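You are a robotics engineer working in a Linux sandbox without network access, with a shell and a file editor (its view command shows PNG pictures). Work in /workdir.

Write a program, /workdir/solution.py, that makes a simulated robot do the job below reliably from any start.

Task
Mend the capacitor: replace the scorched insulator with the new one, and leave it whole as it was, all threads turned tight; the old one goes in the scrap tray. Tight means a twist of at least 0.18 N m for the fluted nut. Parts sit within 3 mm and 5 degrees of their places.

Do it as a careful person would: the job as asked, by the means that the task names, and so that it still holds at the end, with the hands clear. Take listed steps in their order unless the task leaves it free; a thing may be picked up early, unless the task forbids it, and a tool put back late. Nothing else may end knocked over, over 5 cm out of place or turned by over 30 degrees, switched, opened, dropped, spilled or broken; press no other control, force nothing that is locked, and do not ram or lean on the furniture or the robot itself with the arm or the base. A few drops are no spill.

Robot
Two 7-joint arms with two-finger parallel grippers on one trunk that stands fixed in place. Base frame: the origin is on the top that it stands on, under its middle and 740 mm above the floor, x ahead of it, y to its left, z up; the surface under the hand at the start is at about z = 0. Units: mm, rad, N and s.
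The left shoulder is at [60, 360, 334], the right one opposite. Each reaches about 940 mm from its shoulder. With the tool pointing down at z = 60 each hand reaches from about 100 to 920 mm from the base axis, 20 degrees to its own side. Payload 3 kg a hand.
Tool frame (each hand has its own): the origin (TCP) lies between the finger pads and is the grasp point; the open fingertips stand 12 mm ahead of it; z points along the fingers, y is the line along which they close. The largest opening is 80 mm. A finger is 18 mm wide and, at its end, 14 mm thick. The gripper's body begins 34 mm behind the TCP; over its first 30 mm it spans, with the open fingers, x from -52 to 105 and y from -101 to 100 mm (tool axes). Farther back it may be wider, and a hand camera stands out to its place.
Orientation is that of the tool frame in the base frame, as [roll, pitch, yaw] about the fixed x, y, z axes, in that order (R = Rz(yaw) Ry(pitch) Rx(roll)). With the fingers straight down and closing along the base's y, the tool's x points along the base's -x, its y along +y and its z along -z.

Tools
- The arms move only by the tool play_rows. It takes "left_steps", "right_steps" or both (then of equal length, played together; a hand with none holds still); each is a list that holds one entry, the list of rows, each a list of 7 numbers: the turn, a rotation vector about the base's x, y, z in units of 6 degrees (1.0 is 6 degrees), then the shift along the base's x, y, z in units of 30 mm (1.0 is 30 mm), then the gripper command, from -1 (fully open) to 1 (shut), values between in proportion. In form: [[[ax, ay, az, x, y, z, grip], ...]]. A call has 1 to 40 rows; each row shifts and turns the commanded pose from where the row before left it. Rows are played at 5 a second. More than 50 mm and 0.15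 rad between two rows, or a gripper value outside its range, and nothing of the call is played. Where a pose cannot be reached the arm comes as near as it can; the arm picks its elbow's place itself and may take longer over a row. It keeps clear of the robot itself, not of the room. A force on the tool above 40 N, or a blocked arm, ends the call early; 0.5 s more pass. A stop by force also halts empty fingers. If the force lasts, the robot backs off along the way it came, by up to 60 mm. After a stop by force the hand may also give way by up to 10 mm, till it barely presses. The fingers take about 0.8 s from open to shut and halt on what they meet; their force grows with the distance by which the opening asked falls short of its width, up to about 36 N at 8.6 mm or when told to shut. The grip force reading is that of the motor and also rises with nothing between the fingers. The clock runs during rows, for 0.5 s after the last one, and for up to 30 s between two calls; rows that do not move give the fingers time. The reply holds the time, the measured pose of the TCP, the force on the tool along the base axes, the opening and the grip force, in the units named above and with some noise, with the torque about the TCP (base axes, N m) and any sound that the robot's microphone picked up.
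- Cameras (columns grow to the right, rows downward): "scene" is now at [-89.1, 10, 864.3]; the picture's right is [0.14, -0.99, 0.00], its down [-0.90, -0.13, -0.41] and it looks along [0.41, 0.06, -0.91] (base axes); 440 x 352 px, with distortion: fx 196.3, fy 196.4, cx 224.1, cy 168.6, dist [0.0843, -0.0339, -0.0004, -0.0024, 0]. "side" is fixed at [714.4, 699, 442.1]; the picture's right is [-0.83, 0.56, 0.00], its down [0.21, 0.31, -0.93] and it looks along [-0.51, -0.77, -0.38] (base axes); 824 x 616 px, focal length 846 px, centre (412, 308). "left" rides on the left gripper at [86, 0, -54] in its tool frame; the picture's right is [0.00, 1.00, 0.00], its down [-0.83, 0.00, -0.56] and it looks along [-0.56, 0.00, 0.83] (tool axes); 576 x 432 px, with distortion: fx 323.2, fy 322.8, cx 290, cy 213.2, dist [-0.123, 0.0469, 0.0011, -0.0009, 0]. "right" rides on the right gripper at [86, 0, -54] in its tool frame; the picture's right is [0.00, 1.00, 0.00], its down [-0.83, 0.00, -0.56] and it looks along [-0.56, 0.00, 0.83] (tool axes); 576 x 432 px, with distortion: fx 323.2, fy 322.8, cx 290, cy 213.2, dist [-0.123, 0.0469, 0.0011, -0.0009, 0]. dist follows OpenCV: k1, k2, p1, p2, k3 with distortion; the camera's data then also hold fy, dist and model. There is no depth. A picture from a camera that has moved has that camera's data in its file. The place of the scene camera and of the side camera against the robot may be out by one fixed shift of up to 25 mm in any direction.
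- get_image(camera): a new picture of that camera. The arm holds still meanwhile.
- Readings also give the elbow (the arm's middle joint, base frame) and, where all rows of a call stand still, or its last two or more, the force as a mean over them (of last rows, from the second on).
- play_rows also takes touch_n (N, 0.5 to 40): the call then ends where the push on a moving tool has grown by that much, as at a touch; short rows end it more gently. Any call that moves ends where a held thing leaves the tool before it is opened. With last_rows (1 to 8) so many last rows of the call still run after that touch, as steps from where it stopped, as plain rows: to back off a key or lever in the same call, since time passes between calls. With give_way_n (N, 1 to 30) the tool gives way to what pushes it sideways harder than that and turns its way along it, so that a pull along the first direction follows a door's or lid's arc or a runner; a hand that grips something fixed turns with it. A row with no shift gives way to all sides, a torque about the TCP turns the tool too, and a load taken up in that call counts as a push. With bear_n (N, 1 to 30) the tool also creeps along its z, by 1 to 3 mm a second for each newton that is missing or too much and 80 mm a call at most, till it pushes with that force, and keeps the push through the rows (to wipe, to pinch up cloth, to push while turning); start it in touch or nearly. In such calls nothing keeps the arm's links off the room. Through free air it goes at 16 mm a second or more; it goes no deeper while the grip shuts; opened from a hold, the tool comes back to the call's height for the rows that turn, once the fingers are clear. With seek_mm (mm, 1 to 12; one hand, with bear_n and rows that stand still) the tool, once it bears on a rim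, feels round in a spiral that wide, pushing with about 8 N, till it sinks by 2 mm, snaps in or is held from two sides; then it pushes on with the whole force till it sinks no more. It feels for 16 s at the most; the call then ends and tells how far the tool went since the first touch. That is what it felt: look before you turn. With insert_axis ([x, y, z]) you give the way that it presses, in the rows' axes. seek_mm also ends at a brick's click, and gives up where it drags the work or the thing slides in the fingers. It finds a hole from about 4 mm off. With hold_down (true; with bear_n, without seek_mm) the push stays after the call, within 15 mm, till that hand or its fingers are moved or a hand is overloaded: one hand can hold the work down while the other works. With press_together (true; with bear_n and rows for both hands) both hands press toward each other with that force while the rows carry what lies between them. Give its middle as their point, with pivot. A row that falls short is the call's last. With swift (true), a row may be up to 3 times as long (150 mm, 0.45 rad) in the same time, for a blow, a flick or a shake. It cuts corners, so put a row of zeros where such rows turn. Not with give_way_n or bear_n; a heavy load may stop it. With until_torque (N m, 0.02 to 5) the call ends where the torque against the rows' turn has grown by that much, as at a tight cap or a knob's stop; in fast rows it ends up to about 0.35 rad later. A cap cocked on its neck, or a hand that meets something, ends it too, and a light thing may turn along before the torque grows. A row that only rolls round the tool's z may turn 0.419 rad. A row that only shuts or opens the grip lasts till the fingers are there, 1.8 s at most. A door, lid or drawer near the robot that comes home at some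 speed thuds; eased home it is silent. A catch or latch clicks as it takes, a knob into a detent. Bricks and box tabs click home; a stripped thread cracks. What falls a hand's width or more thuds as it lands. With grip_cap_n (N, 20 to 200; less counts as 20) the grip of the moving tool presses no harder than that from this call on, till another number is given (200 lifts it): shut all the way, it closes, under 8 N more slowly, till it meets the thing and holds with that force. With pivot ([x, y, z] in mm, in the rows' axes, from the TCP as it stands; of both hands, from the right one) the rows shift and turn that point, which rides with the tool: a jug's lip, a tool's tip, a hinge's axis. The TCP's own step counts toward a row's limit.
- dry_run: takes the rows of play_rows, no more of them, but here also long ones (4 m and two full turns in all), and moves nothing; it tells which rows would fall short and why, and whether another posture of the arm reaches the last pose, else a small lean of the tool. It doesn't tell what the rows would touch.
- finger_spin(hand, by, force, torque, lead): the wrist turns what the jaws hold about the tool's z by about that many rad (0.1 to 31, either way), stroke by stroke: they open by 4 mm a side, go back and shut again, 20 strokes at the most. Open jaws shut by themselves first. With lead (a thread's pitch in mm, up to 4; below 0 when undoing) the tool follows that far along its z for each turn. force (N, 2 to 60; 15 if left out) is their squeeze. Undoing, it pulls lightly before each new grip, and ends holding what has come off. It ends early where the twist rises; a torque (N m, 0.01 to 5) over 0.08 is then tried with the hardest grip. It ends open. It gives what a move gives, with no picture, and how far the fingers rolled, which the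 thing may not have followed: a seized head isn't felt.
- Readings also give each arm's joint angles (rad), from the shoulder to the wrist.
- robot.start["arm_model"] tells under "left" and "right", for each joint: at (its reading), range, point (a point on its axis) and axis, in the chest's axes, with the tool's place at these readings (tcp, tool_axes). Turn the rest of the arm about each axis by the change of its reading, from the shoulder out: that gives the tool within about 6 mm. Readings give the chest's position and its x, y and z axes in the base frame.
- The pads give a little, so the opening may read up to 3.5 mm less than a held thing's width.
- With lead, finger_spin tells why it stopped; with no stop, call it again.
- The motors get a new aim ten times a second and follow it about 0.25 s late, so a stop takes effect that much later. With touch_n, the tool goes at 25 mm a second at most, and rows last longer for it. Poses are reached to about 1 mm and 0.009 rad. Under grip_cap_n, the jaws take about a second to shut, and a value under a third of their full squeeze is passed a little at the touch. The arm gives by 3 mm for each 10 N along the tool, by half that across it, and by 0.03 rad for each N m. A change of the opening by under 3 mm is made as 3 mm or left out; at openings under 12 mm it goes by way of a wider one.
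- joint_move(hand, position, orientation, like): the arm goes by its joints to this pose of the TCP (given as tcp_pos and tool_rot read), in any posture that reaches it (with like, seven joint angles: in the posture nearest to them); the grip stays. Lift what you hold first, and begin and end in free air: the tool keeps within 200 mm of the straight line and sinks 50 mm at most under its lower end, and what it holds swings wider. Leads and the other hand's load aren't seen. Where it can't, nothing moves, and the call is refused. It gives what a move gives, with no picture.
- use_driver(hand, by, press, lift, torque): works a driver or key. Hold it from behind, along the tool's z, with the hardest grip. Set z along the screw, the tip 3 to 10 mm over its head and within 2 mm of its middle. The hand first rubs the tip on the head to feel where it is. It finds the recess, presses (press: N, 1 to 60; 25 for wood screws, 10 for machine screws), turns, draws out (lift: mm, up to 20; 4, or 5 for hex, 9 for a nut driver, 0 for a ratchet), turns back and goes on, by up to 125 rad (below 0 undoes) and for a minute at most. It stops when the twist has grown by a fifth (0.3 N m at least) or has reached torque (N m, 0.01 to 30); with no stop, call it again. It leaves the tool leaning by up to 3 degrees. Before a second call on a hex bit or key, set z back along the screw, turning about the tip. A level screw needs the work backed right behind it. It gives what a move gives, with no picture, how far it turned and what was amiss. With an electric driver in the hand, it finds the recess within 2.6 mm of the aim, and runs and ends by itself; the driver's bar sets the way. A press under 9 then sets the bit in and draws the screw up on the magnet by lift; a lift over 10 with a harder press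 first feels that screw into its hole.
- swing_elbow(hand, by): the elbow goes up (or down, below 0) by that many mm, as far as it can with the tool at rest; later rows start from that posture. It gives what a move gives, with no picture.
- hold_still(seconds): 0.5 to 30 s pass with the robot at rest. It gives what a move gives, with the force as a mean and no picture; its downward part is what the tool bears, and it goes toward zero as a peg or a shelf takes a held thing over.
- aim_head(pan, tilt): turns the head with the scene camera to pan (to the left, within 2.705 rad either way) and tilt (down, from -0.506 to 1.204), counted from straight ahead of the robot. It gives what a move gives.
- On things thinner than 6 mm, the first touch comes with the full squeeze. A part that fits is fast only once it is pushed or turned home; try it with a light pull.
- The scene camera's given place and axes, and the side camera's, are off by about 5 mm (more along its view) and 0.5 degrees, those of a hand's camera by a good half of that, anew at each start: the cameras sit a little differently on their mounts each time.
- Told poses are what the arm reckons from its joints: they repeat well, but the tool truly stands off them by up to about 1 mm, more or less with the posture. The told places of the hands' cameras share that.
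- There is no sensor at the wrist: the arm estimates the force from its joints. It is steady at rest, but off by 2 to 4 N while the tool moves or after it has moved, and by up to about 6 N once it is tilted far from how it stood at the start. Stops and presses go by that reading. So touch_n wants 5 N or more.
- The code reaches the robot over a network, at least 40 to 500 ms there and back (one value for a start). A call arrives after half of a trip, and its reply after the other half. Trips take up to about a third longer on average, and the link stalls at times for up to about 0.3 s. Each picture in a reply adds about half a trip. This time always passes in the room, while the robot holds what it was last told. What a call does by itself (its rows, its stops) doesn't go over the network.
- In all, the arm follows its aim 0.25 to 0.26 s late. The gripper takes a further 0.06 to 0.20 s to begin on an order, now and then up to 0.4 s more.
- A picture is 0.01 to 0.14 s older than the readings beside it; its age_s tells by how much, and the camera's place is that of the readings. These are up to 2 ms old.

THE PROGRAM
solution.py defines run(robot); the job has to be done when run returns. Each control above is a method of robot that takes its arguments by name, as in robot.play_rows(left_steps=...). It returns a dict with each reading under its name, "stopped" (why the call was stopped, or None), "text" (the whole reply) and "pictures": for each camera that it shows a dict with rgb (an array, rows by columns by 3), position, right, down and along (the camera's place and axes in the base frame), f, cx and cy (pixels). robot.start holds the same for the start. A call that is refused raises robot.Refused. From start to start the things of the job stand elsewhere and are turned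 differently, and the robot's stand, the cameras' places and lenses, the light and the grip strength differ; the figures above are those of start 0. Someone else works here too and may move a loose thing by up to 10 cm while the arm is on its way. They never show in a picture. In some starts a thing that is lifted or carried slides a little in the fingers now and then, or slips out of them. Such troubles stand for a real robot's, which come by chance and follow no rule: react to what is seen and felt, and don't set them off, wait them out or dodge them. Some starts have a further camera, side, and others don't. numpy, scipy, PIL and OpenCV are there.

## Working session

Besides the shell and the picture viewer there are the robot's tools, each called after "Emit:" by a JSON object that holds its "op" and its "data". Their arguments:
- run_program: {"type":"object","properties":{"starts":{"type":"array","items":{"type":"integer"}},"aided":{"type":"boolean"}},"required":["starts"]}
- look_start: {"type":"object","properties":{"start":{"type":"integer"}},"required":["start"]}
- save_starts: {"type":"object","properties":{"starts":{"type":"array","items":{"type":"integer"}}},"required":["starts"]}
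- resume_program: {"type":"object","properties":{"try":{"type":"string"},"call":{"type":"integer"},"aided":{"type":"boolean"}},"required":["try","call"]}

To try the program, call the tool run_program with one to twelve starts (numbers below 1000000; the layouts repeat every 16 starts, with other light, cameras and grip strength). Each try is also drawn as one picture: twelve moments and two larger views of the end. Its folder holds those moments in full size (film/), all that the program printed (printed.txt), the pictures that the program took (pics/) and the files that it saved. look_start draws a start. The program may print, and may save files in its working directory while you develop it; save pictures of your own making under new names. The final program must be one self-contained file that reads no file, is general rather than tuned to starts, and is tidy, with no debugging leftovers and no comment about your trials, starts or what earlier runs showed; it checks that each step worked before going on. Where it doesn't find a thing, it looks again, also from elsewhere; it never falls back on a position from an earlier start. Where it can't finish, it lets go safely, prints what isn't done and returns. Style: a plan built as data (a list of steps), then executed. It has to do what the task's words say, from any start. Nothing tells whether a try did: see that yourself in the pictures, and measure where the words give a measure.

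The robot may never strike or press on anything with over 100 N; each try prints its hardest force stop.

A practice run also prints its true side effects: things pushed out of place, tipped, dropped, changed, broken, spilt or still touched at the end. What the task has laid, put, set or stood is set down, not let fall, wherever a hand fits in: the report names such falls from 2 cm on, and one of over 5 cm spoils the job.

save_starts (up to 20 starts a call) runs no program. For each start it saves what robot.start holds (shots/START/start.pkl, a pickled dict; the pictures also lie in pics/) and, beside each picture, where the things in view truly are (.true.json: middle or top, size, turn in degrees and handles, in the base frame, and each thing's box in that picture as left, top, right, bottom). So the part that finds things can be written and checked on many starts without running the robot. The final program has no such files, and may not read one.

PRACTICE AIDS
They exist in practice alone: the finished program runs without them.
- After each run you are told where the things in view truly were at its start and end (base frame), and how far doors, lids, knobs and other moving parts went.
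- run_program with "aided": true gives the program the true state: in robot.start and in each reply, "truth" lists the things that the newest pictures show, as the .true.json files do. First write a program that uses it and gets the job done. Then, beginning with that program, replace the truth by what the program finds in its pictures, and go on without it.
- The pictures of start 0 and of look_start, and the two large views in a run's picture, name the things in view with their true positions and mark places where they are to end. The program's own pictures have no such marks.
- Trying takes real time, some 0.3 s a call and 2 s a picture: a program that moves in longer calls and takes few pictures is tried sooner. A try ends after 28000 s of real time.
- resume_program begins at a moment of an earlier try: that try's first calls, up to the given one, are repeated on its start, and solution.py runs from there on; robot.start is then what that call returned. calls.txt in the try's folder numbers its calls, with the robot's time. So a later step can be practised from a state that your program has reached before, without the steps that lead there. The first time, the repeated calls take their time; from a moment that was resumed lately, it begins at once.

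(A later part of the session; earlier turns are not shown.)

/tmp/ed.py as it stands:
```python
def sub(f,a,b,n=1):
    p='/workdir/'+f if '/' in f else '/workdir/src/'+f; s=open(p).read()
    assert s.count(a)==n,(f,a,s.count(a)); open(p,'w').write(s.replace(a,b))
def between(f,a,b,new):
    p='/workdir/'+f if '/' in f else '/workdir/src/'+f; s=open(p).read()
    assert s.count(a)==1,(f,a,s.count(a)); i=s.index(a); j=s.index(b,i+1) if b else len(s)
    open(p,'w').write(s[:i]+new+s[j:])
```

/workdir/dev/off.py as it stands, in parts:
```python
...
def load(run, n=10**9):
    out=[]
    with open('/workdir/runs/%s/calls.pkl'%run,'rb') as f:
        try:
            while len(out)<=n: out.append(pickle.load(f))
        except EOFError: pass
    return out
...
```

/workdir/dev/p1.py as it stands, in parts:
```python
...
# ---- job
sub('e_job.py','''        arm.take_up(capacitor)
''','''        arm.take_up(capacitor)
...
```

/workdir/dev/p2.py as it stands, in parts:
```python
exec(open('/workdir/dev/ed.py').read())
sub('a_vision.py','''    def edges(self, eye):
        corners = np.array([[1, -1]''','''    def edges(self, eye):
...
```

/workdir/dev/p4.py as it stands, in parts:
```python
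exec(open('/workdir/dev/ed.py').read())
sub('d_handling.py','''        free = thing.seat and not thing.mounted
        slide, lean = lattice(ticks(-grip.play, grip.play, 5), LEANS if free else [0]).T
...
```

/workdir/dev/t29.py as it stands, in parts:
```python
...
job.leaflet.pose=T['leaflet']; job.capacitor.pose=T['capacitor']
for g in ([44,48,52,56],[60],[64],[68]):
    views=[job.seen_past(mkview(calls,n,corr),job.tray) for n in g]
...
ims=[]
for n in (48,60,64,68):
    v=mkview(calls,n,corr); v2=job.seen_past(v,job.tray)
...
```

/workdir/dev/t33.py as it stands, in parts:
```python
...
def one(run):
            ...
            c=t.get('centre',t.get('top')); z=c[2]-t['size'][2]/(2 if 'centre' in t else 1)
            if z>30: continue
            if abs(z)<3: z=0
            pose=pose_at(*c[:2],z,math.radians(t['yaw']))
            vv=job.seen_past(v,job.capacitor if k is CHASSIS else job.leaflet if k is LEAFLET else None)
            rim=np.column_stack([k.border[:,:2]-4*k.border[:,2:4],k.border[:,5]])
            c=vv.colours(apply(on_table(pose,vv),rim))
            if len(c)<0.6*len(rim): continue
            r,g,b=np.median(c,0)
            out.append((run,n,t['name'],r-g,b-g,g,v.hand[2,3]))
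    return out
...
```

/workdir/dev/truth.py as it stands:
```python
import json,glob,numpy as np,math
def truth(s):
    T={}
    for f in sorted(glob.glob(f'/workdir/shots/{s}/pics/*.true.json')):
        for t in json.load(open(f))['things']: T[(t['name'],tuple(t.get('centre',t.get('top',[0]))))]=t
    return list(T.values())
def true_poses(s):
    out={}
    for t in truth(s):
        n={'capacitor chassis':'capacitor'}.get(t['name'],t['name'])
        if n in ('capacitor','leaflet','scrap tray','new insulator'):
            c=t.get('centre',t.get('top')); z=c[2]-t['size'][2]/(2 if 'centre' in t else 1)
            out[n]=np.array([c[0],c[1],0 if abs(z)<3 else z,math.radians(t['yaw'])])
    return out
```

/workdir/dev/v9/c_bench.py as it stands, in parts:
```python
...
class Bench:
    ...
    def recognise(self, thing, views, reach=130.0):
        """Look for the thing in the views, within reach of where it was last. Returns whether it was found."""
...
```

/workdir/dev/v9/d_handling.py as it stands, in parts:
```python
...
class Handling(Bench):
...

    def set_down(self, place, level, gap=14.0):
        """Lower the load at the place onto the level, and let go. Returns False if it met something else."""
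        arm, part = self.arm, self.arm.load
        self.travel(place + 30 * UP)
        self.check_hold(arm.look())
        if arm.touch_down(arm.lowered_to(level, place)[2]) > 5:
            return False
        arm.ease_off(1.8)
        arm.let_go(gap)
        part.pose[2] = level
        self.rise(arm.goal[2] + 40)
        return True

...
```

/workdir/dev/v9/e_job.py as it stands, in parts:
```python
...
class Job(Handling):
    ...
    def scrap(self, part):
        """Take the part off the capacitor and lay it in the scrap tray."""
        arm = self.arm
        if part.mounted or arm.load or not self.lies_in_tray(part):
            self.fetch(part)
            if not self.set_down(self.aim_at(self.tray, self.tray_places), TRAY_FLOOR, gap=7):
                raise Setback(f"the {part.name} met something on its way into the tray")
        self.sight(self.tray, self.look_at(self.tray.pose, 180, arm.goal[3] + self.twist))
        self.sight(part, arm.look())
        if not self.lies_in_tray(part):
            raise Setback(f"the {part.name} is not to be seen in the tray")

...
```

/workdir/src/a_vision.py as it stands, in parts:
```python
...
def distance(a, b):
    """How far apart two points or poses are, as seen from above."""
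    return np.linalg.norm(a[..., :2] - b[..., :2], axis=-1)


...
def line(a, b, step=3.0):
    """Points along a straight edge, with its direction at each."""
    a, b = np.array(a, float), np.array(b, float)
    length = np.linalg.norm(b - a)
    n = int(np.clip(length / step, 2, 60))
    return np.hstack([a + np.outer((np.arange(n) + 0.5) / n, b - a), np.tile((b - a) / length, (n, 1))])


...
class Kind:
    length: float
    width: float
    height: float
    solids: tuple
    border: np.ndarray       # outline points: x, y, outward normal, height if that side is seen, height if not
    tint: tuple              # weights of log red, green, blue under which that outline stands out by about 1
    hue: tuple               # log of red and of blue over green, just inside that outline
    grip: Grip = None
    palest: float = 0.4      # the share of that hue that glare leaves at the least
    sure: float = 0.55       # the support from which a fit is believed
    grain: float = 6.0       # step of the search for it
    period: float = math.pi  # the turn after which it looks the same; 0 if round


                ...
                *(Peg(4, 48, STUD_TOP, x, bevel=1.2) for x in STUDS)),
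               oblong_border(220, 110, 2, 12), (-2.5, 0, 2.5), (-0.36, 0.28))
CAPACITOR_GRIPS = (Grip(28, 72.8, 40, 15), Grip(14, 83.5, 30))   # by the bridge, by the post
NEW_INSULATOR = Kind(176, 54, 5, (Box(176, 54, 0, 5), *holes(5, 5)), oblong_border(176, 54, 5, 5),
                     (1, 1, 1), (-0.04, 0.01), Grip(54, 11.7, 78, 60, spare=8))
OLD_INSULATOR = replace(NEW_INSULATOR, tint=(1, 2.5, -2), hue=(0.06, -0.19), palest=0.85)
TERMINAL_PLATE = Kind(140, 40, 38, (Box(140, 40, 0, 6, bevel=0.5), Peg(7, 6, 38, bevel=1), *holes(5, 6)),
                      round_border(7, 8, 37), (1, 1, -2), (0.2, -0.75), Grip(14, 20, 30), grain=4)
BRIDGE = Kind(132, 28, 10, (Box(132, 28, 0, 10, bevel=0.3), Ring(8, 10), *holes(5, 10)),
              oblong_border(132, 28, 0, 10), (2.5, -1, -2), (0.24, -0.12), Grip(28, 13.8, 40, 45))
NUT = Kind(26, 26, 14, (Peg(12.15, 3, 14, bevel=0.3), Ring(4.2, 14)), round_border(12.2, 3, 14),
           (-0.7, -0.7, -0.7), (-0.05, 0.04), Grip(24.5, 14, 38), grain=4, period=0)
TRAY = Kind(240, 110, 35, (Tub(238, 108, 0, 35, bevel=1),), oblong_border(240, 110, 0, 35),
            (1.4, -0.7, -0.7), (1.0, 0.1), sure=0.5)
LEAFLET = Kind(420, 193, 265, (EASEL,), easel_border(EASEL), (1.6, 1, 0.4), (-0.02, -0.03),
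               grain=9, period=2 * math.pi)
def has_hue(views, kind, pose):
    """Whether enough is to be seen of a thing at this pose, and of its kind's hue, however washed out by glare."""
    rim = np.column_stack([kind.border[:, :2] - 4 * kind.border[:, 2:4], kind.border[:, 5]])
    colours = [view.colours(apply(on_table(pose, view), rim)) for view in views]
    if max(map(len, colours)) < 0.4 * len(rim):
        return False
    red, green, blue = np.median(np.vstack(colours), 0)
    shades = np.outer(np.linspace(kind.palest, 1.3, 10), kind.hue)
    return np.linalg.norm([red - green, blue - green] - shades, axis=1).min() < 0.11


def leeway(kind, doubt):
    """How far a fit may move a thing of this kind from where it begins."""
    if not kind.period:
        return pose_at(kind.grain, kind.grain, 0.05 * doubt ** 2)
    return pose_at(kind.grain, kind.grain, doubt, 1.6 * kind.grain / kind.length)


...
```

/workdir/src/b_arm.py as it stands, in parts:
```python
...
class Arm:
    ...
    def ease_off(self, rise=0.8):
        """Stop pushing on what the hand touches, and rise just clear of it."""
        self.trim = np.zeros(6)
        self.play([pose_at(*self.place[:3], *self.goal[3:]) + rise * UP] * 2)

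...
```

```bash
cd /workdir && cat > /tmp/p.py <<'EOF'
import pickle,numpy as np
from PIL import Image,ImageDraw
R=pickle.load(open('/workdir/dev/hues.pkl','rb'))
np.set_printoptions(suppress=True,precision=2,linewidth=200)
names=sorted({r[2] for r in R})
im=Image.new('RGB',(1500,1000),'white'); d=ImageDraw.Draw(im)
cols=['blue','brown','black','green','gray','orange','red','purple']
X=lambda a,b:(int(500+a*600),int(300-b*600))
for g in np.arange(-0.8,1.7,0.1):
    d.line([X(g,-1.2),X(g,0.5)],fill='#eee'); d.line([X(-0.8,g-0.4),X(1.6,g-0.4)],fill='#eee'); d.text(X(g,0.48),'%.1f'%g,fill='black'); d.text(X(-0.8,g-0.4),'%.1f'%(g-0.4),fill='black')
for n,c in zip(names,cols):
    A=np.array([r[3:5] for r in R if r[2]==n])
    print(n.ljust(20),c,len(A),'r',np.percentile(A[:,0],[0,1,10,50,90,99,100]),'b',np.percentile(A[:,1],[0,1,10,50,90,99,100]))
    for a,b in A: x,y=X(a,b); d.ellipse([x-1,y-1,x+1,y+1],fill=c)
im.save('/workdir/dev/a.png')
EOF
python3 /tmp/p.py
```

```text
capacitor chassis    blue 2593 r [-0.46 -0.4  -0.35 -0.22 -0.03  0.18  0.96] b [-0.8  -0.27  0.04  0.2   0.29  0.32  0.36]
clamp bridge         brown 364 r [0.14 0.15 0.21 0.29 0.35 0.49 0.5 ] b [-0.22 -0.22 -0.19 -0.15 -0.09 -0.06 -0.04]
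fluted nut           black 1339 r [-0.03 -0.02 -0.    0.01  0.03  0.07  1.38] b [-0.07 -0.02 -0.01  0.01  0.02  0.04  0.13]
leaflet              green 308 r [0.01 0.01 0.02 0.04 0.05 0.06 0.07] b [-0.07 -0.07 -0.06 -0.05 -0.04 -0.03 -0.02]
new insulator        gray 641 r [-0.01 -0.    0.    0.02  0.03  0.05  0.06] b [-0.06 -0.05 -0.04 -0.02 -0.01 -0.    0.01]
scorched insulator   orange 217 r [0.08 0.08 0.1  0.13 0.25 0.53 0.76] b [-0.27 -0.26 -0.23 -0.2  -0.18 -0.11 -0.07]
scrap tray           red 523 r [0.81 0.87 1.02 1.16 1.25 1.35 1.38] b [-0.06  0.    0.03  0.05  0.07  0.09  0.13]
terminal plate       purple 260 r [0.06 0.06 0.13 0.25 0.28 0.29 0.29] b [-1.04 -1.01 -0.99 -0.93 -0.56 -0.33 -0.25]
```

View /workdir/dev/a.png

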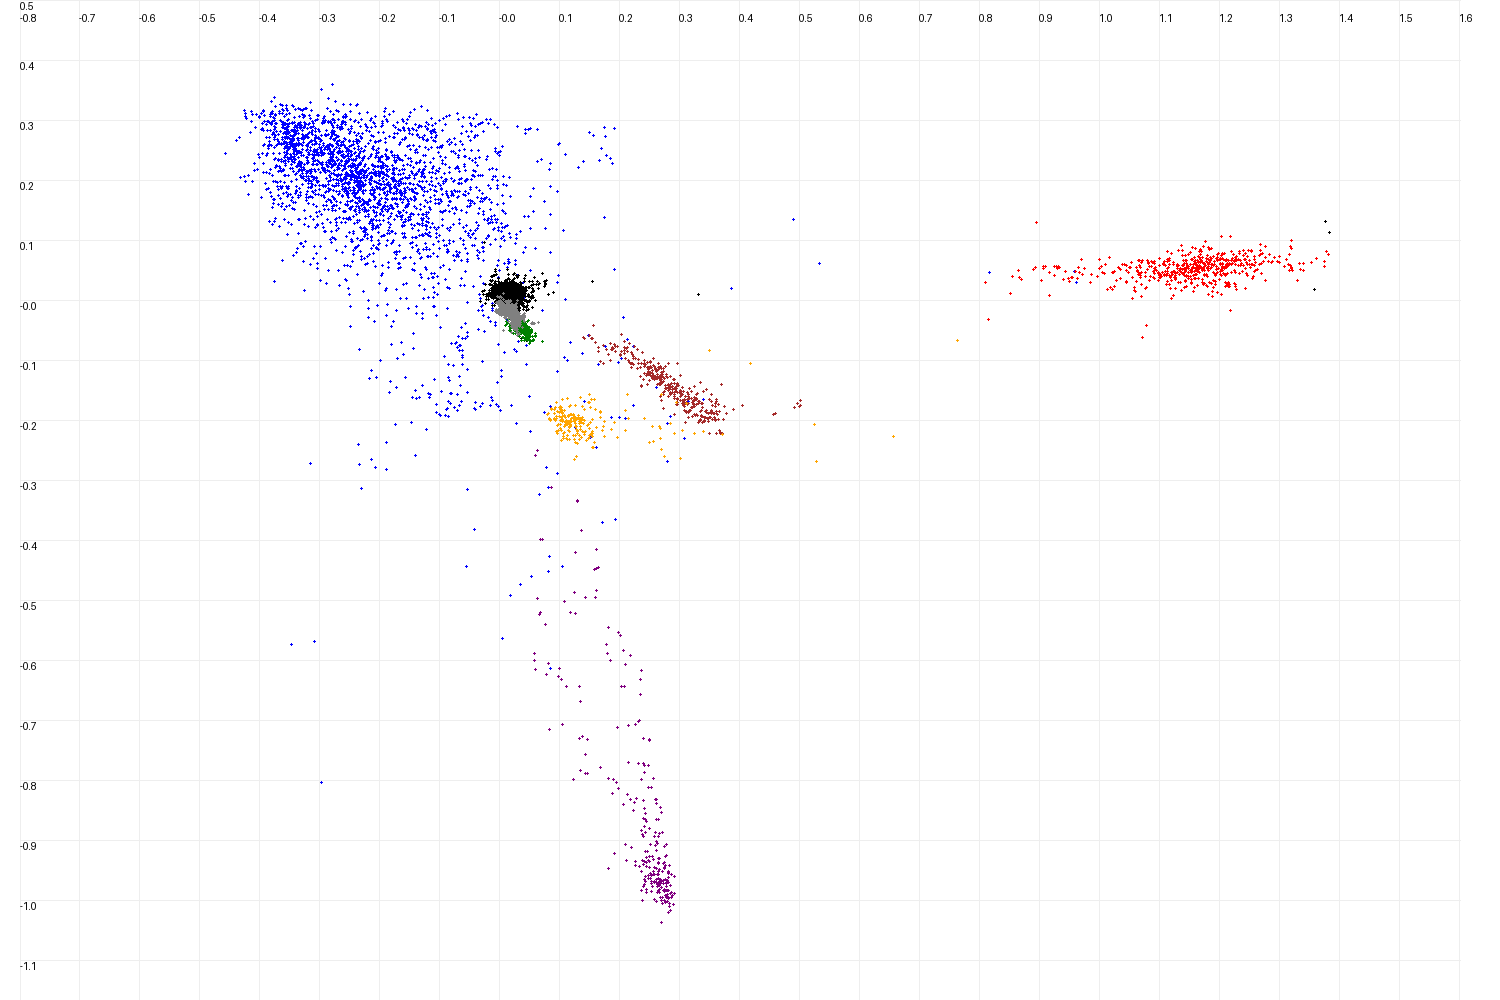

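```bash
cd /workdir && sed -i 's/            r,g,b=np.median(c,0)$/            g=0; r,_,b=np.median(c-c[:,1:2],0)/; s/g,v.hand\[2,3\]))/g,v.hand[2,3],c))/' dev/t33.py && OMP_NUM_THREADS=1 timeout 570 python3 dev/t33.py && python3 /tmp/p.py
```

```text
6245
capacitor chassis    blue 2593 r [-0.42 -0.36 -0.31 -0.19  0.03  0.12  1.07] b [-0.19 -0.12 -0.02  0.19  0.27  0.29  0.31]
clamp bridge         brown 364 r [0.13 0.15 0.21 0.29 0.35 0.47 0.49] b [-0.22 -0.21 -0.19 -0.15 -0.09 -0.06 -0.05]
fluted nut           black 1339 r [-0.03 -0.02 -0.    0.01  0.03  0.06  1.39] b [-0.07 -0.02 -0.01  0.01  0.02  0.04  0.13]
leaflet              green 308 r [0.02 0.02 0.02 0.04 0.05 0.05 0.05] b [-0.07 -0.07 -0.06 -0.05 -0.04 -0.03 -0.02]
new insulator        gray 641 r [-0.01 -0.    0.01  0.02  0.03  0.05  0.06] b [-0.06 -0.05 -0.04 -0.02 -0.01 -0.    0.01]
scorched insulator   orange 217 r [0.08 0.08 0.09 0.12 0.17 0.26 0.64] b [-0.23 -0.22 -0.21 -0.19 -0.17 -0.07 -0.04]
scrap tray           red 523 r [0.82 0.92 1.02 1.16 1.26 1.33 1.37] b [0.01 0.01 0.03 0.05 0.07 0.09 0.1 ]
terminal plate       purple 260 r [0.06 0.06 0.13 0.25 0.28 0.29 0.29] b [-1.02 -1.01 -0.99 -0.93 -0.57 -0.33 -0.25]
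```

View /workdir/dev/a.png

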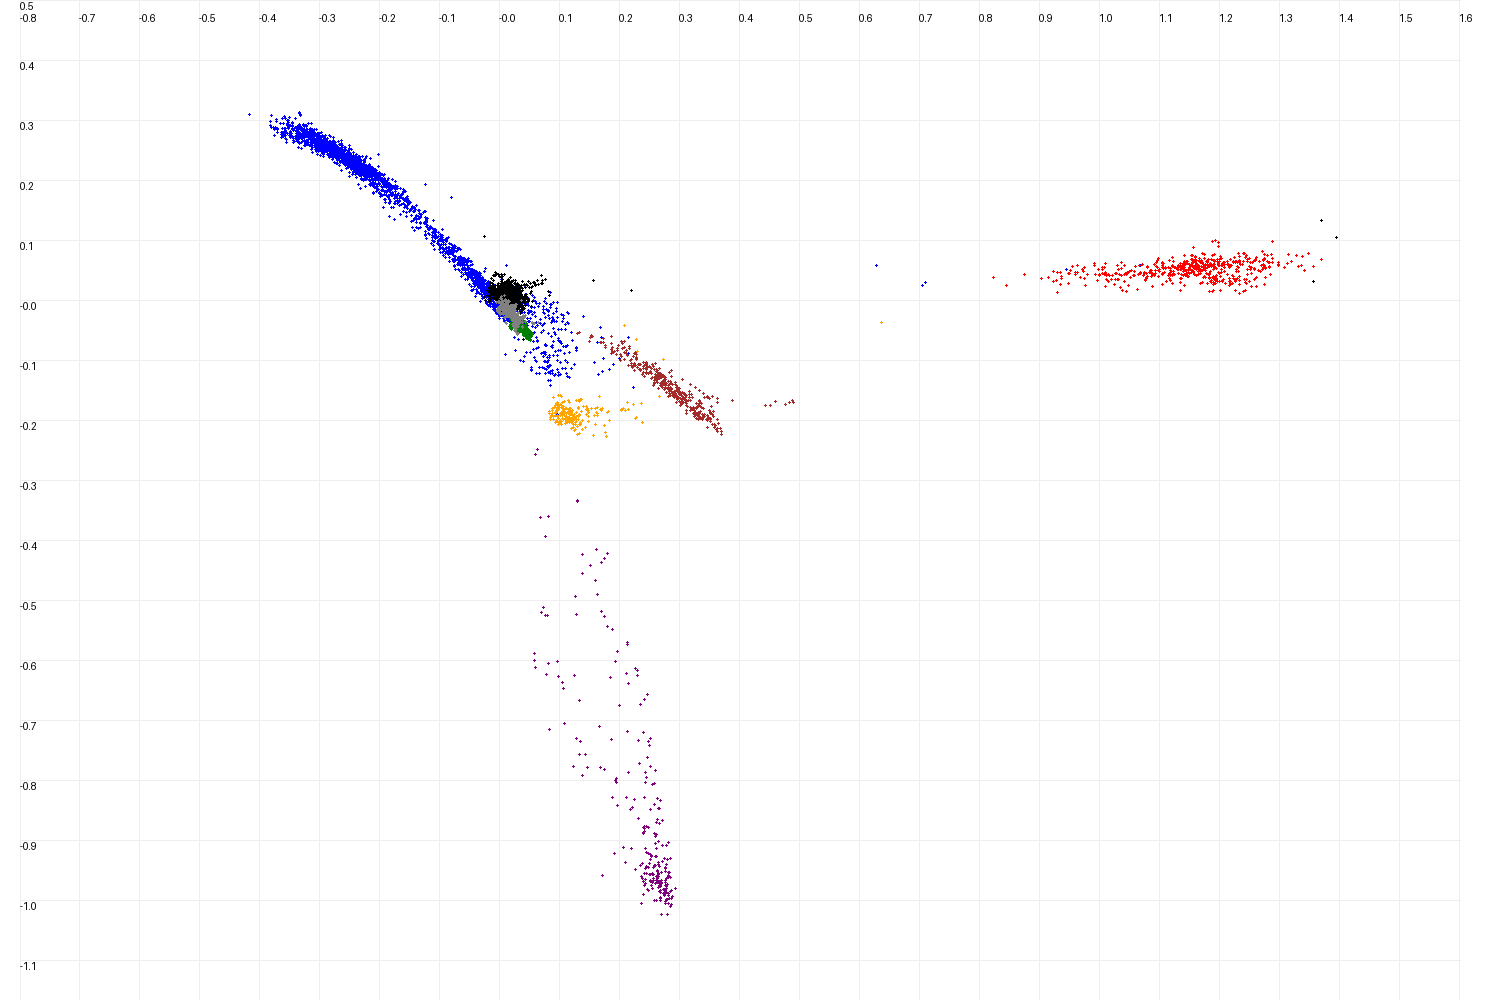

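```bash
cd /workdir && cat > /tmp/q.py <<'EOF'
import pickle,numpy as np
R=pickle.load(open('/workdir/dev/hues.pkl','rb'))
np.set_printoptions(suppress=True,precision=2,linewidth=200)
H={'capacitor chassis':((-0.33,0.28),0.4),'clamp bridge':((0.3,-0.16),0.4),'fluted nut':((0.01,0.01),.4),'leaflet':((0.04,-0.05),.4),'new insulator':((0.02,-0.02),.4),'scorched insulator':((0.12,-0.2),.85),'scrap tray':((1.15,0.05),0.4),'terminal plate':((0.22,-0.82),0.4)}
def share(c,n,tol):
    hue,pal=H[n]; h=(c-c[:,1:2])[:,::2]
    sh=np.outer(np.linspace(pal,1.3,20),hue)
    return (np.linalg.norm(h[:,None]-sh,axis=2).min(1)<tol).mean()
for tol in (0.08,0.1):
  print(tol)
  for n in H:
    for lo,hi in ((0,140),(140,200),(200,999)):
        A=np.array([share(r[7],n,tol) for r in R if r[2]==n and lo<=r[6]<hi])
        if len(A): print(' ',n.ljust(20),lo,len(A),np.percentile(A,[0,1,3,10,50]))
  for a,b in (('new insulator','scorched insulator'),('scorched insulator','new insulator'),('leaflet','scorched insulator'),('clamp bridge','scorched insulator'),('scorched insulator','clamp bridge')):
    print('  ',a,'as',b,np.percentile([share(r[7],b,tol) for r in R if r[2]==a],[50,90,99,100]))
EOF
python3 /tmp/q.py
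```

```text
0.08
  capacitor chassis    0 1316 [0.11 0.12 0.21 0.35 0.47]
  capacitor chassis    140 654 [0.33 0.41 0.42 0.42 0.58]
  capacitor chassis    200 623 [0.04 0.32 0.47 0.58 0.65]
  clamp bridge         0 130 [0.59 0.73 0.82 1.   1.  ]
  clamp bridge         140 92 [1. 1. 1. 1. 1.]
  clamp bridge         200 142 [0.42 0.42 0.5  0.84 1.  ]
  fluted nut           0 520 [0.   0.94 1.   1.   1.  ]
  fluted nut           140 326 [1. 1. 1. 1. 1.]
  fluted nut           200 493 [0.   0.59 1.   1.   1.  ]
  leaflet              140 11 [1. 1. 1. 1. 1.]
  leaflet              200 297 [0.65 0.82 0.83 1.   1.  ]
  new insulator        0 131 [1. 1. 1. 1. 1.]
  new insulator        140 129 [1. 1. 1. 1. 1.]
  new insulator        200 381 [0.69 1.   1.   1.   1.  ]
  scorched insulator   0 33 [0.44 0.49 0.57 0.67 0.9 ]
  scorched insulator   140 74 [0.5  0.58 0.7  0.92 0.96]
  scorched insulator   200 110 [0.12 0.24 0.32 0.5  0.92]
  scrap tray           0 4 [0.81 0.81 0.81 0.82 0.91]
  scrap tray           140 75 [0.83 0.89 0.95 1.   1.  ]
  scrap tray           200 444 [0.62 0.72 0.77 0.96 1.  ]
  terminal plate       0 102 [0. 0. 0. 1. 1.]
  terminal plate       140 73 [0.5  0.5  0.75 1.   1.  ]
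  terminal plate       200 85 [0.44 0.49 0.63 1.   1.  ]
   new insulator as scorched insulator [0. 0. 0. 0.]
   scorched insulator as new insulator [0.04 0.06 0.15 0.24]
   leaflet as scorched insulator [0.   0.   0.05 0.07]
   clamp bridge as scorched insulator [0.   0.   0.06 0.17]
   scorched insulator as clamp bridge [0.06 0.23 0.5  0.56]
0.1
  capacitor chassis    0 1316 [0.11 0.12 0.24 0.35 0.5 ]
  capacitor chassis    140 654 [0.33 0.41 0.42 0.42 0.58]
  capacitor chassis    200 623 [0.04 0.34 0.5  0.61 0.65]
  clamp bridge         0 130 [0.59 0.73 0.86 1.   1.  ]
  clamp bridge         140 92 [1. 1. 1. 1. 1.]
  clamp bridge         200 142 [0.46 0.5  0.57 0.85 1.  ]
  fluted nut           0 520 [0. 1. 1. 1. 1.]
  fluted nut           140 326 [1. 1. 1. 1. 1.]
  fluted nut           200 493 [0.   0.73 1.   1.   1.  ]
  leaflet              140 11 [1. 1. 1. 1. 1.]
  leaflet              200 297 [0.65 0.82 0.83 1.   1.  ]
  new insulator        0 131 [1. 1. 1. 1. 1.]
  new insulator        140 129 [1. 1. 1. 1. 1.]
  new insulator        200 381 [0.69 1.   1.   1.   1.  ]
  scorched insulator   0 33 [0.56 0.56 0.58 0.67 0.91]
  scorched insulator   140 74 [0.5  0.58 0.72 0.96 0.96]
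  scorched insulator   200 110 [0.24 0.31 0.37 0.56 0.96]
  scrap tray           0 4 [0.81 0.81 0.81 0.82 0.91]
  scrap tray           140 75 [0.95 0.96 1.   1.   1.  ]
  scrap tray           200 444 [0.62 0.72 0.77 1.   1.  ]
  terminal plate       0 102 [0.   0.44 0.57 1.   1.  ]
  terminal plate       140 73 [0.56 0.65 0.75 1.   1.  ]
  terminal plate       200 85 [0.88 0.98 1.   1.   1.  ]
   new insulator as scorched insulator [0. 0. 0. 0.]
   scorched insulator as new insulator [0.04 0.06 0.15 0.24]
   leaflet as scorched insulator [0.   0.   0.07 0.11]
   clamp bridge as scorched insulator [0.   0.   0.09 0.17]
   scorched insulator as clamp bridge [0.15 0.43 0.66 0.72]
```

```bash
cd /workdir && cat > /tmp/e.py <<'EOF'
exec(open('/workdir/dev/ed.py').read())
between('a_vision.py','''    red, green, blue = np.median(np.vstack(colours), 0)''','''

def leeway''','''    hues = np.vstack(colours) @ [[1, 0], [-1, -1], [0, 1]]
    shades = np.outer(np.linspace(kind.palest, 1.3, 20), kind.hue)
    return (distance(hues[:, None], shades).min(1) < 0.1).mean() > 0.4
''')
sub('a_vision.py','(-0.36, 0.28)','(-0.33, 0.28)')
sub('a_vision.py','(-0.04, 0.01)','(0.02, -0.02)')
sub('a_vision.py','hue=(0.06, -0.19)','hue=(0.12, -0.2)')
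sub('a_vision.py','(0.2, -0.75)','(0.21, -0.82)')
sub('a_vision.py','(0.24, -0.12)','(0.3, -0.16)')
sub('a_vision.py','(-0.05, 0.04)','(0.01, 0.01)')
sub('a_vision.py','(1.0, 0.1), sure','(1.15, 0.05), sure')
sub('a_vision.py','(-0.02, -0.03)','(0.04, -0.05)')
sub('a_vision.py','# log of red and of blue over green, just inside that outline','# log of red and of blue over green just inside that outline, less the colour cast')
sub('d_handling.py','def set_down(self, place, level, gap=14.0):','def set_down(self, place, level, rise=1.8, gap=14.0):')
sub('d_handling.py','arm.ease_off(1.8)','arm.ease_off(rise)')
sub('e_job.py','TRAY_FLOOR, gap=7)','TRAY_FLOOR, rise=4, gap=5)')
EOF
python3 /tmp/e.py && OMP_NUM_THREADS=1 python3 dev/t29.py 034_start106 | grep -v rough | awk '/fit from/{print;getline;print}' | cut -c1-200; OMP_NUM_THREADS=1 timeout 500 python3 dev/mock.py 2>&1 | grep -v '^  clear'
```

```text
[44, 48, 52, 56] fit from truth (0.8772852658496936, array([386.27,   2.68,   1.5 ,  -1.65,   0.  ,   0.  ]))
   [386.     2.     0.    -1.66   0.     0.  ] (0.8660936062582764, array([386.36,   2.68,   1.53,  -1.65,   0.  ,   0.  ]))
[60] fit from truth (0.8150276292298508, array([385.94,   4.02,   2.26,  -1.65,   0.  ,   0.  ]))
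   [388.4    2.     0.    -1.63   0.     0.  ] (0.892716307166215, array([387.86,   1.73,  -0.33,  -1.64,   0.  ,   0.  ]))
[64] fit from truth (0.7849675506695871, array([386.37,   2.52,   0.55,  -1.66,   0.  ,   0.  ]))
   [386.     2.     0.    -1.65   0.     0.  ] (0.8709883406968509, array([385.7 ,   2.51,   1.26,  -1.65,   0.  ,   0.  ]))
[68] fit from truth (0.8418923580524479, array([386.6 ,   2.83,   0.45,  -1.66,   0.  ,   0.  ]))
   [386.     2.     0.    -1.63   0.     0.  ] (0.8606411930677806, array([386.16,   2.77,   0.42,  -1.63,   0.  ,   0.  ]))
0 ok calls 529 rows 2238 minclear 21 cpu 15
1 ok calls 530 rows 2221 minclear 21 cpu 15
2 ok calls 529 rows 2189 minclear 4 cpu 16
3 ok calls 570 rows 2393 minclear 15 cpu 17
4 ok calls 529 rows 2252 minclear 16 cpu 16
5 ok calls 529 rows 2310 minclear 16 cpu 15
6 ok calls 568 rows 2375 minclear -17 cpu 21
7 ok calls 569 rows 2331 minclear 18 cpu 19
8 ok calls 554 rows 2339 minclear 16 cpu 16
9 ok calls 547 rows 2264 minclear 14 cpu 17
10 ok calls 567 rows 2327 minclear 3 cpu 20
11 ok calls 547 rows 2305 minclear 9 cpu 18
12 ok calls 567 rows 2354 minclear 10 cpu 20
13 ok calls 528 rows 2253 minclear 21 cpu 17
14 ok calls 548 rows 2292 minclear 14 cpu 18
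15 ok calls 568 rows 2357 minclear -1 cpu 20
```

```bash
cd /workdir && OMP_NUM_THREADS=1 python3 dev/t10.py $(ls runs | grep -E '^0(28|29|32|34)_') > /tmp/t10.txt 2>&1; cut -c1-150 /tmp/t10.txt | awk 'NR%2==0 || !/ ok /'
```

```text
028_start16 45 ok | lea 0.8/2.0/0 cap 1.3/-0.4/-0 scr 2.9/-0.7/0 new 0.9/0.1/0 8s
028_start18 45 ok | lea 2.5/1.6/-0 cap 0.5/-1.3/0 new 1.6/-0.1/0 9s
028_start19 45 ok | lea 1.3/1.7/1 cap 0.9/-0.7/0 scr 2.0/0.9/-0 new 0.6/-0.1/0 8s
028_start20 45 ok | lea 1.2/1.6/-0 cap 1.4/-0.3/-0 scr 1.4/-0.6/0 new 0.9/-2.5/-1 8s
028_start21 45 ok | lea 0.4/2.1/1 cap 0.7/-1.6/0 scr 2.7/-1.3/-0 new 1.0/0.7/0 8s
028_start22 45 ok | lea 0.9/2.0/-1 cap 0.7/0.8/0 scr 0.5/0.5/-1 new 0.9/-0.8/0 8s
028_start23 44 ok | lea 1.8/1.7/-1 cap 2.1/-0.9/-1 scr 1.8/0.1/0 new 1.5/0.6/-0 9s
028_start24 46 ok | lea 1.8/1.7/1 cap 1.2/-1.4/-0 scr 3.1/-0.9/1 new 2.3/1.0/0 8s
028_start26 44 ok | lea 1.6/1.2/-0 cap 2.2/-1.7/-1 scr 0.7/-0.8/0 new 0.3/-1.0/-0 8s
028_start27 44 ok | lea 2.2/1.9/1 cap 2.9/-0.8/0 new 0.3/0.0/1 7s
028_start28 45 ok | lea 1.7/1.6/-1 cap 2.3/-2.1/-1 scr 2.0/-1.3/-0 new 0.4/-1.7/-1 8s
028_start31 49 ok | lea 2.5/2.4/0 cap 2.4/2.2/-0 scr 1.6/0.3/-1 new 1.6/0.0/-0 8s
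029_start32 45 ok | lea 0.7/1.7/0 cap 1.0/-1.3/-0 scr 3.1/-1.2/0 new 1.2/-0.7/-0 8s
029_start33 45 ok | lea 0.4/2.3/0 cap 1.4/-0.7/0 scr 2.9/-0.9/-0 new 0.5/-1.8/0 8s
029_start34 44 ok | lea 0.3/1.7/0 cap 0.5/-0.6/1 new 0.7/-0.9/0 9s
029_start35 45 ok | lea 1.4/1.3/0 cap 1.6/0.1/-0 scr 1.8/0.1/-0 new 1.0/0.4/-0 9s
029_start36 45 ok | lea 1.2/1.8/-0 cap 0.4/0.3/0 scr 2.6/0.2/0 new 1.1/-1.3/-0 8s
029_start37 45 ok | lea 0.2/1.9/0 cap 1.6/-2.2/-0 scr 2.9/-2.5/-0 new 0.2/-0.8/-0 8s
029_start39 45 ok | lea 1.3/1.8/-0 cap 2.5/-1.0/0 scr 1.2/0.3/0 new 0.9/-1.4/0 11s
029_start40 47 ok | lea 1.2/1.9/0 cap 0.2/-0.1/-1 scr 2.1/-1.1/-0 new 2.4/-1.7/-1 9s
029_start41 45 ok | lea 0.7/1.8/1 cap 2.7/-0.4/-0 scr 1.8/-1.3/-0 new 1.6/-1.0/-0 10s
029_start42 46 ok | lea 1.1/1.9/0 cap 3.3/-1.5/-0 scr 1.0/-0.3/0 new 0.5/-1.1/-0 9s
029_start45 45 ok | lea 1.7/1.9/0 cap 1.0/-2.7/-1 scr 17.7/-2.8/-1 new 1.2/-1.8/-0 9s
029_start46 44 ok | lea 1.0/2.4/-0 cap 1.3/0.8/-0 scr 2.2/0.1/1 new 0.7/0.2/-0 9s
032_start48 45 ok | lea 0.8/2.2/0 cap 0.8/-0.6/-0 scr 2.7/-0.8/0 new 0.1/-0.5/-0 10s
032_start49 45 ok | lea 1.8/3.2/0 cap 1.7/1.1/0 scr 2.8/1.4/-0 new 0.9/2.7/0 10s
032_start50 44 ok | lea 0.4/2.1/0 cap 0.3/0.3/0 new 1.0/-0.4/0 9s
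032_start51 45 ok | lea 2.3/1.0/1 cap 2.4/-1.2/0 scr 1.9/-0.8/-0 new 1.7/-0.6/0 9s
032_start52 45 ok | lea 1.2/1.9/-0 cap 0.3/0.8/0 scr 2.2/1.7/0 new 0.9/-1.4/-0 8s
032_start53 45 ok | lea 0.8/2.1/0 cap 1.8/-0.3/-0 scr 1.9/-1.2/-0 new 1.3/-0.4/-1 8s
032_start55 45 ok | lea 1.4/1.6/-0 cap 0.9/-1.5/-0 scr 2.2/-1.2/0 new 1.4/0.8/-0 9s
032_start56 47 ok | lea 1.8/1.8/0 cap 0.8/0.2/-1 scr 3.1/-0.4/-0 new 1.9/-1.8/-1 8s
032_start57 45 ok | lea 0.7/2.1/0 cap 2.6/-0.1/-0 scr 1.8/-1.2/-0 new 1.6/-0.6/-0 9s
032_start58 44 ok | lea 1.7/1.6/0 cap 2.2/-2.2/0 scr 1.2/0.1/0 new 2.7/-0.3/-0 9s
032_start59 45 ok | lea 1.6/1.2/0 cap 2.1/-1.2/-1 new 1.0/-0.5/0 7s
032_start61 45 ok | lea 1.9/2.0/0 cap 0.9/-1.8/-1 scr 2.5/-1.3/-1 new 0.7/-1.7/-1 8s
034_start106 44 ok | lea 2.4/2.2/0 cap 0.6/0.3/0 scr 0.5/1.5/1 new 3.4/0.1/-1 8s
034_start107 44 ok | lea 2.8/1.5/1 cap 2.6/-1.4/-0 new 1.1/0.1/1 7s
034_start200 47 ok | lea 0.1/2.2/0 cap 0.7/-0.2/-0 scr 2.4/0.4/0 new 1.4/0.5/-0 8s
034_start201 45 ok | lea 0.9/2.1/0 cap 1.7/-0.0/-0 scr 2.1/-0.4/-0 new 1.1/-0.6/-0 8s
034_start202 45 ok | lea 1.5/2.7/0 cap 2.6/-0.4/0 scr 0.7/0.9/0 new 1.7/-0.3/0 8s
034_start203 45 ok | lea 1.9/1.6/0 cap 2.2/-1.8/-1 new 0.9/-0.8/0 7s
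034_start204 44 ok | lea 1.4/2.0/-0 cap 1.7/-1.5/-0 scr 1.1/-0.0/0 new 0.6/-0.6/-0 8s
034_start205 47 ok | lea 1.5/2.3/1 cap 1.1/-1.9/-0 scr 2.7/-0.4/-0 new 1.4/-0.2/-0 8s
034_start206 45 ok | lea 0.2/3.0/-0 cap 0.8/2.5/-1 scr 0.4/1.5/1 new 1.2/0.8/-0 8s
034_start207 44 ok | lea 1.7/2.1/0 cap 1.9/0.3/-0 scr 1.9/0.6/-1 new 0.6/0.3/-0 7s
034_start208 45 ok | lea 0.7/1.9/0 cap 0.9/-0.7/-1 scr 2.2/-0.9/0 new 0.4/-0.4/-0 8s
034_start58 44 ok | lea 1.8/1.5/0 cap 3.1/-2.1/0 scr 0.6/-0.1/0 new 1.4/-0.5/-0 8s
```

```bash
cd /workdir && grep -n "scrap tray" runs/029_start45/log.txt | head -8 | cut -c1-220; grep -n PIC runs/029_start45/log.txt | sed -n 9,18p; sed -i 's/for g in (\[44,48,52,56\],\[60\],\[64\],\[68\]):/ns=[n for n in range(int(m.group(1)),80) if calls[n][0]=="get_image" and n>int(m.group(1))]\nfor g in (ns[:4],ns[4:5],ns[5:6]):/; s/for n in (48,60,64,68):/for n in ns[:4]:/' dev/t29.py && OMP_NUM_THREADS=1 python3 dev/t29.py 029_start45 | cut -c1-220
```

```text
42:  41   60.7 ===== survey leaflet, capacitor, scrap tray, new insulator real 78 cpu 12
43:  41   60.7 survey(leaflet,capacitor,scrap tray,new insulator)
58:  57   76.3  recognise(scrap tray,(view,view,view,view),reach=420) -> True 0.65[389.5 -151.2 -4.5 -1.832] 0.56[383.6 -167.4 -1.6 -1.840] 
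39:  41   60.7  PIC right
46:  45   65.6  PIC right
49:  49   69.4  PIC right
52:  53   73.3  PIC right
55:  57   76.3  PIC right
69:  62   93.0   PIC right
72:  65   97.4   PIC right
78:  73  103.6  PIC right
84:  85  121.4  PIC right
90:  95  140.5  PIC right
[45, 49, 53, 57] fit from truth (0.7186196085909983, array([ 384.44, -166.83,   -1.96,   -1.83,    0.  ,    0.  ]))
 rough [array([ 386.  , -166.  ,   -1.82]), array([ 374.  , -202.  ,   -1.82]), array([ 392.  , -142.  ,   -1.82]), array([ 368.  , -226.  ,   -1.86]), array([ 398.  , -118.  ,   -1.82])]
   [ 383.6  -166.      0.     -1.83    0.      0.  ] (0.7186196086052717, array([ 384.46, -166.83,   -1.99,   -1.83,    0.  ,    0.  ]))
   [ 376.4  -192.4     0.     -1.83    0.      0.  ] (0.7435536258999769, array([ 380.21, -183.5 ,   -2.84,   -1.83,    0.  ,    0.  ]))
   [ 389.6  -144.4     0.     -1.83    0.      0.  ] (0.6479647105855418, array([ 388.89, -150.97,   -2.8 ,   -1.83,    0.  ,    0.  ]))
   [ 368.   -221.2     0.     -1.83    0.      0.  ] (0.16623990052969412, array([ 370.39, -220.38,   -3.05,   -1.83,    0.  ,    0.  ]))
   [ 393.2  -127.6     0.     -1.83    0.      0.  ] (0.4385055864472085, array([ 394.69, -129.21,   -2.93,   -1.83,    0.  ,    0.  ]))
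[62] fit from truth (0.5043588804540544, array([ 382.06, -168.78,   -0.14,   -1.82,    0.  ,    0.  ]))
 rough [array([ 398.  , -166.  ,   -1.66]), array([ 464.  , -118.  ,   -0.22]), array([ 458.  , -142.  ,   -0.38]), array([ 404. , -130. ,   -1.7]), array([ 374.  , -172.  ,   -1.94])]
[65] fit from truth (0.9215555901386787, array([ 382.38, -164.4 ,   -0.08,   -1.84,    0.  ,    0.  ]))
 rough [array([ 464.  , -118.  ,   -0.18]), array([ 458.  , -142.  ,   -0.38]), array([ 380.  , -172.  ,   -1.86]), array([158.  , 230.  ,  -0.38]), array([470.  , -94.  ,  -0.14])]
```

View /workdir/dev/a.png

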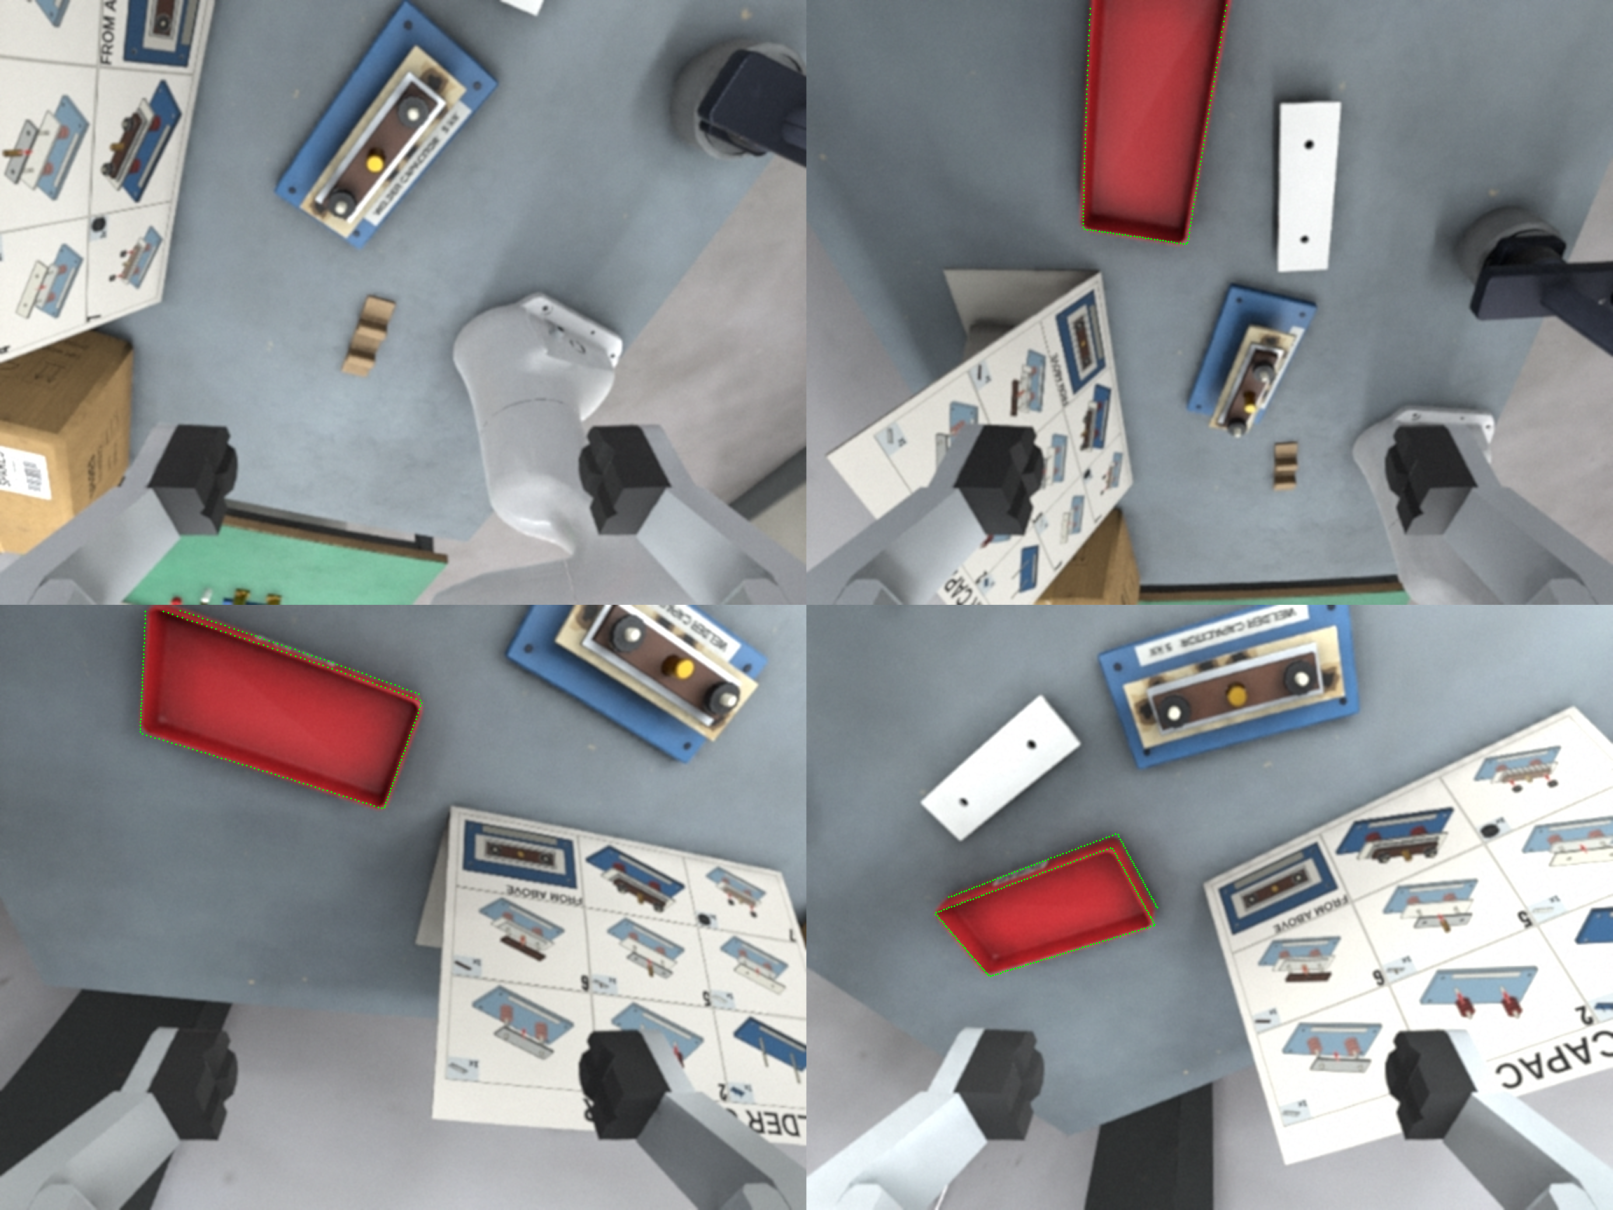

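```bash
cd /workdir && cat > dev/t34.py <<'EOF'
"""Tray poses as recognised in the logs, against the truth."""
import re,glob,numpy as np
exec(open('/workdir/dev/truth.py').read())
for f in sorted(glob.glob('/workdir/runs/03[24]_*/log.txt')):
    s=int(f.split('start')[1].split('/')[0])%16; T=true_poses(s).get('scrap tray')
    L=[l for l in open(f) if 'recognise(scrap tray' in l]
    if f.endswith('48/log.txt'): print(''.join(L)[:1200])
    out=[]
    P=[re.findall(r'([\d.]+)\[(-?[\d.]+) (-?[\d.]+) ',l) for l in L]
    print(f.split('/')[-2],T is not None and T[:2],[ (p[0][0],p[0][1],p[0][2]) for p in P if p])
EOF
python3 dev/t34.py | tr -d "'" | cut -c1-220
```

```text
  57   69.9  recognise(scrap tray,(view,view,view,view),reach=420) -> True 0.91[358.8 -119.8 -0.7 -1.585] 0.47[359.5 -82.5 -1.9 -1.583] 
  65   80.6 recognise(scrap tray,(view,view)) -> True 0.86[358.7 -118.9 -0.3 -1.583] TRUE d=[ 1.7 -0.9] dz=-1 dyaw=0 tilt=0

032_start48 [ 357. -118.] [(0.91, 358.8, -119.8), (0.86, 358.7, -118.9)]
032_start49 [ 400. -182.] [(0.83, 402.7, -183.5), (0.91, 401.9, -183.1), (0.80, 400.5, -182.6), (0.91, 400.5, -185.4)]
032_start50 False [(0.92, 316.1, -102.2), (0.81, 316.4, -101.9), (0.82, 316.6, -100.7), (0.39, 204.8, -122.5), (0.40, 330.7, -148.9), (0.34, 316.2, -104.8), (0.47, 363.1, 75.6), (0.26, 316.2, -103.2), (0.49, 284.4, 70.8)
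032_start51 [ 366. -123.] [(0.93, 366.2, -124.8), (0.88, 366.7, -124.2)]
032_start52 [ 430. -145.] [(0.80, 430.9, -146.8), (0.84, 431.1, -146.1), (0.94, 432.2, -145.1), (0.93, 431.6, -144.9)]
032_start53 [ 475. -114.] [(0.91, 476.8, -114.6), (0.84, 477.0, -114.4), (0.85, 476.8, -114.0), (0.69, 477.6, -112.5)]
032_start55 [359.  50.] [(0.77, 360.7, 48.6), (0.75, 360.8, 48.4), (0.76, 360.9, 50.5), (0.89, 361.9, 45.0)]
032_start56 [ 397. -231.] [(0.88, 396.8, -234.3), (0.87, 397.4, -233.5), (0.82, 397.3, -231.6), (0.92, 397.6, -232.7)]
032_start57 [ 396. -150.] [(0.56, 403.0, -128.4), (0.83, 396.3, -151.4), (0.83, 396.8, -151.2), (0.92, 397.8, -150.2)]
032_start58 [386.   3.] [(0.85, 387.1, 2.7), (0.88, 387.3, 2.4), (0.81, 386.8, 3.8), (0.90, 387.9, 3.1)]
032_start59 False [(0.85, 299.1, -70.0), (0.85, 299.5, -69.8)]
032_start61 [ 383. -166.] [(0.82, 383.7, -168.2), (0.81, 384.3, -167.2), (0.82, 383.3, -165.7), (0.74, 383.3, -166.7)]
034_start106 [386.   3.] [(0.43, 387.9, 28.2), (0.48, 389.3, 25.0), (0.56, 457.2, 62.9), (0.27, 463.4, 60.2), (0.54, 446.9, -67.7), (0.45, 456.8, 70.3), (0.47, 464.8, 67.9), (0.15, 455.5, 68.6), (0.00, 455.1, 70.9), (0.4
034_start107 False [(0.88, 299.4, -70.6), (0.83, 299.2, -70.4), (0.77, 299.9, -68.8), (0.92, 299.8, -68.4)]
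034_start200 [ 397. -231.] [(0.89, 397.5, -233.5), (0.90, 397.7, -232.8), (0.80, 397.6, -232.0), (0.93, 398.4, -231.7)]
034_start201 [ 396. -150.] [(0.84, 396.3, -151.8), (0.77, 397.1, -151.8), (0.80, 397.2, -150.6), (0.90, 396.7, -153.4)]
034_start202 [386.   3.] [(0.87, 386.7, 2.8), (0.92, 387.2, 2.4), (0.81, 386.4, 3.2), (0.90, 387.2, 4.9)]
034_start203 False [(0.81, 300.1, -70.1), (0.75, 300.2, -70.0), (0.79, 301.0, -68.1), (0.91, 301.2, -68.3)]
034_start204 [370. -70.] [(0.83, 370.6, -71.0), (0.79, 371.0, -70.4), (0.81, 370.7, -69.9), (0.92, 371.7, -70.4)]
034_start205 [ 383. -166.] [(0.92, 385.4, -167.3), (0.90, 384.7, -167.1), (0.88, 383.7, -166.6), (0.92, 385.0, -165.4)]
034_start206 [374. -69.] [(0.86, 376.1, -69.2), (0.79, 375.6, -69.5), (0.74, 374.8, -69.5), (0.92, 375.4, -72.5)]
034_start207 [ 325. -104.] [(0.86, 325.9, -105.8), (0.91, 326.2, -105.5), (0.85, 325.4, -102.7), (0.90, 324.0, -108.6)]
034_start208 [ 357. -118.] [(0.79, 355.7, -119.2), (0.72, 357.5, -119.2), (0.86, 357.9, -119.4), (0.93, 358.8, -117.9)]
034_start58 [386.   3.] [(0.83, 386.6, 2.9), (0.90, 387.2, 2.4), (0.82, 386.7, 3.3), (0.91, 387.3, 4.1)]
```

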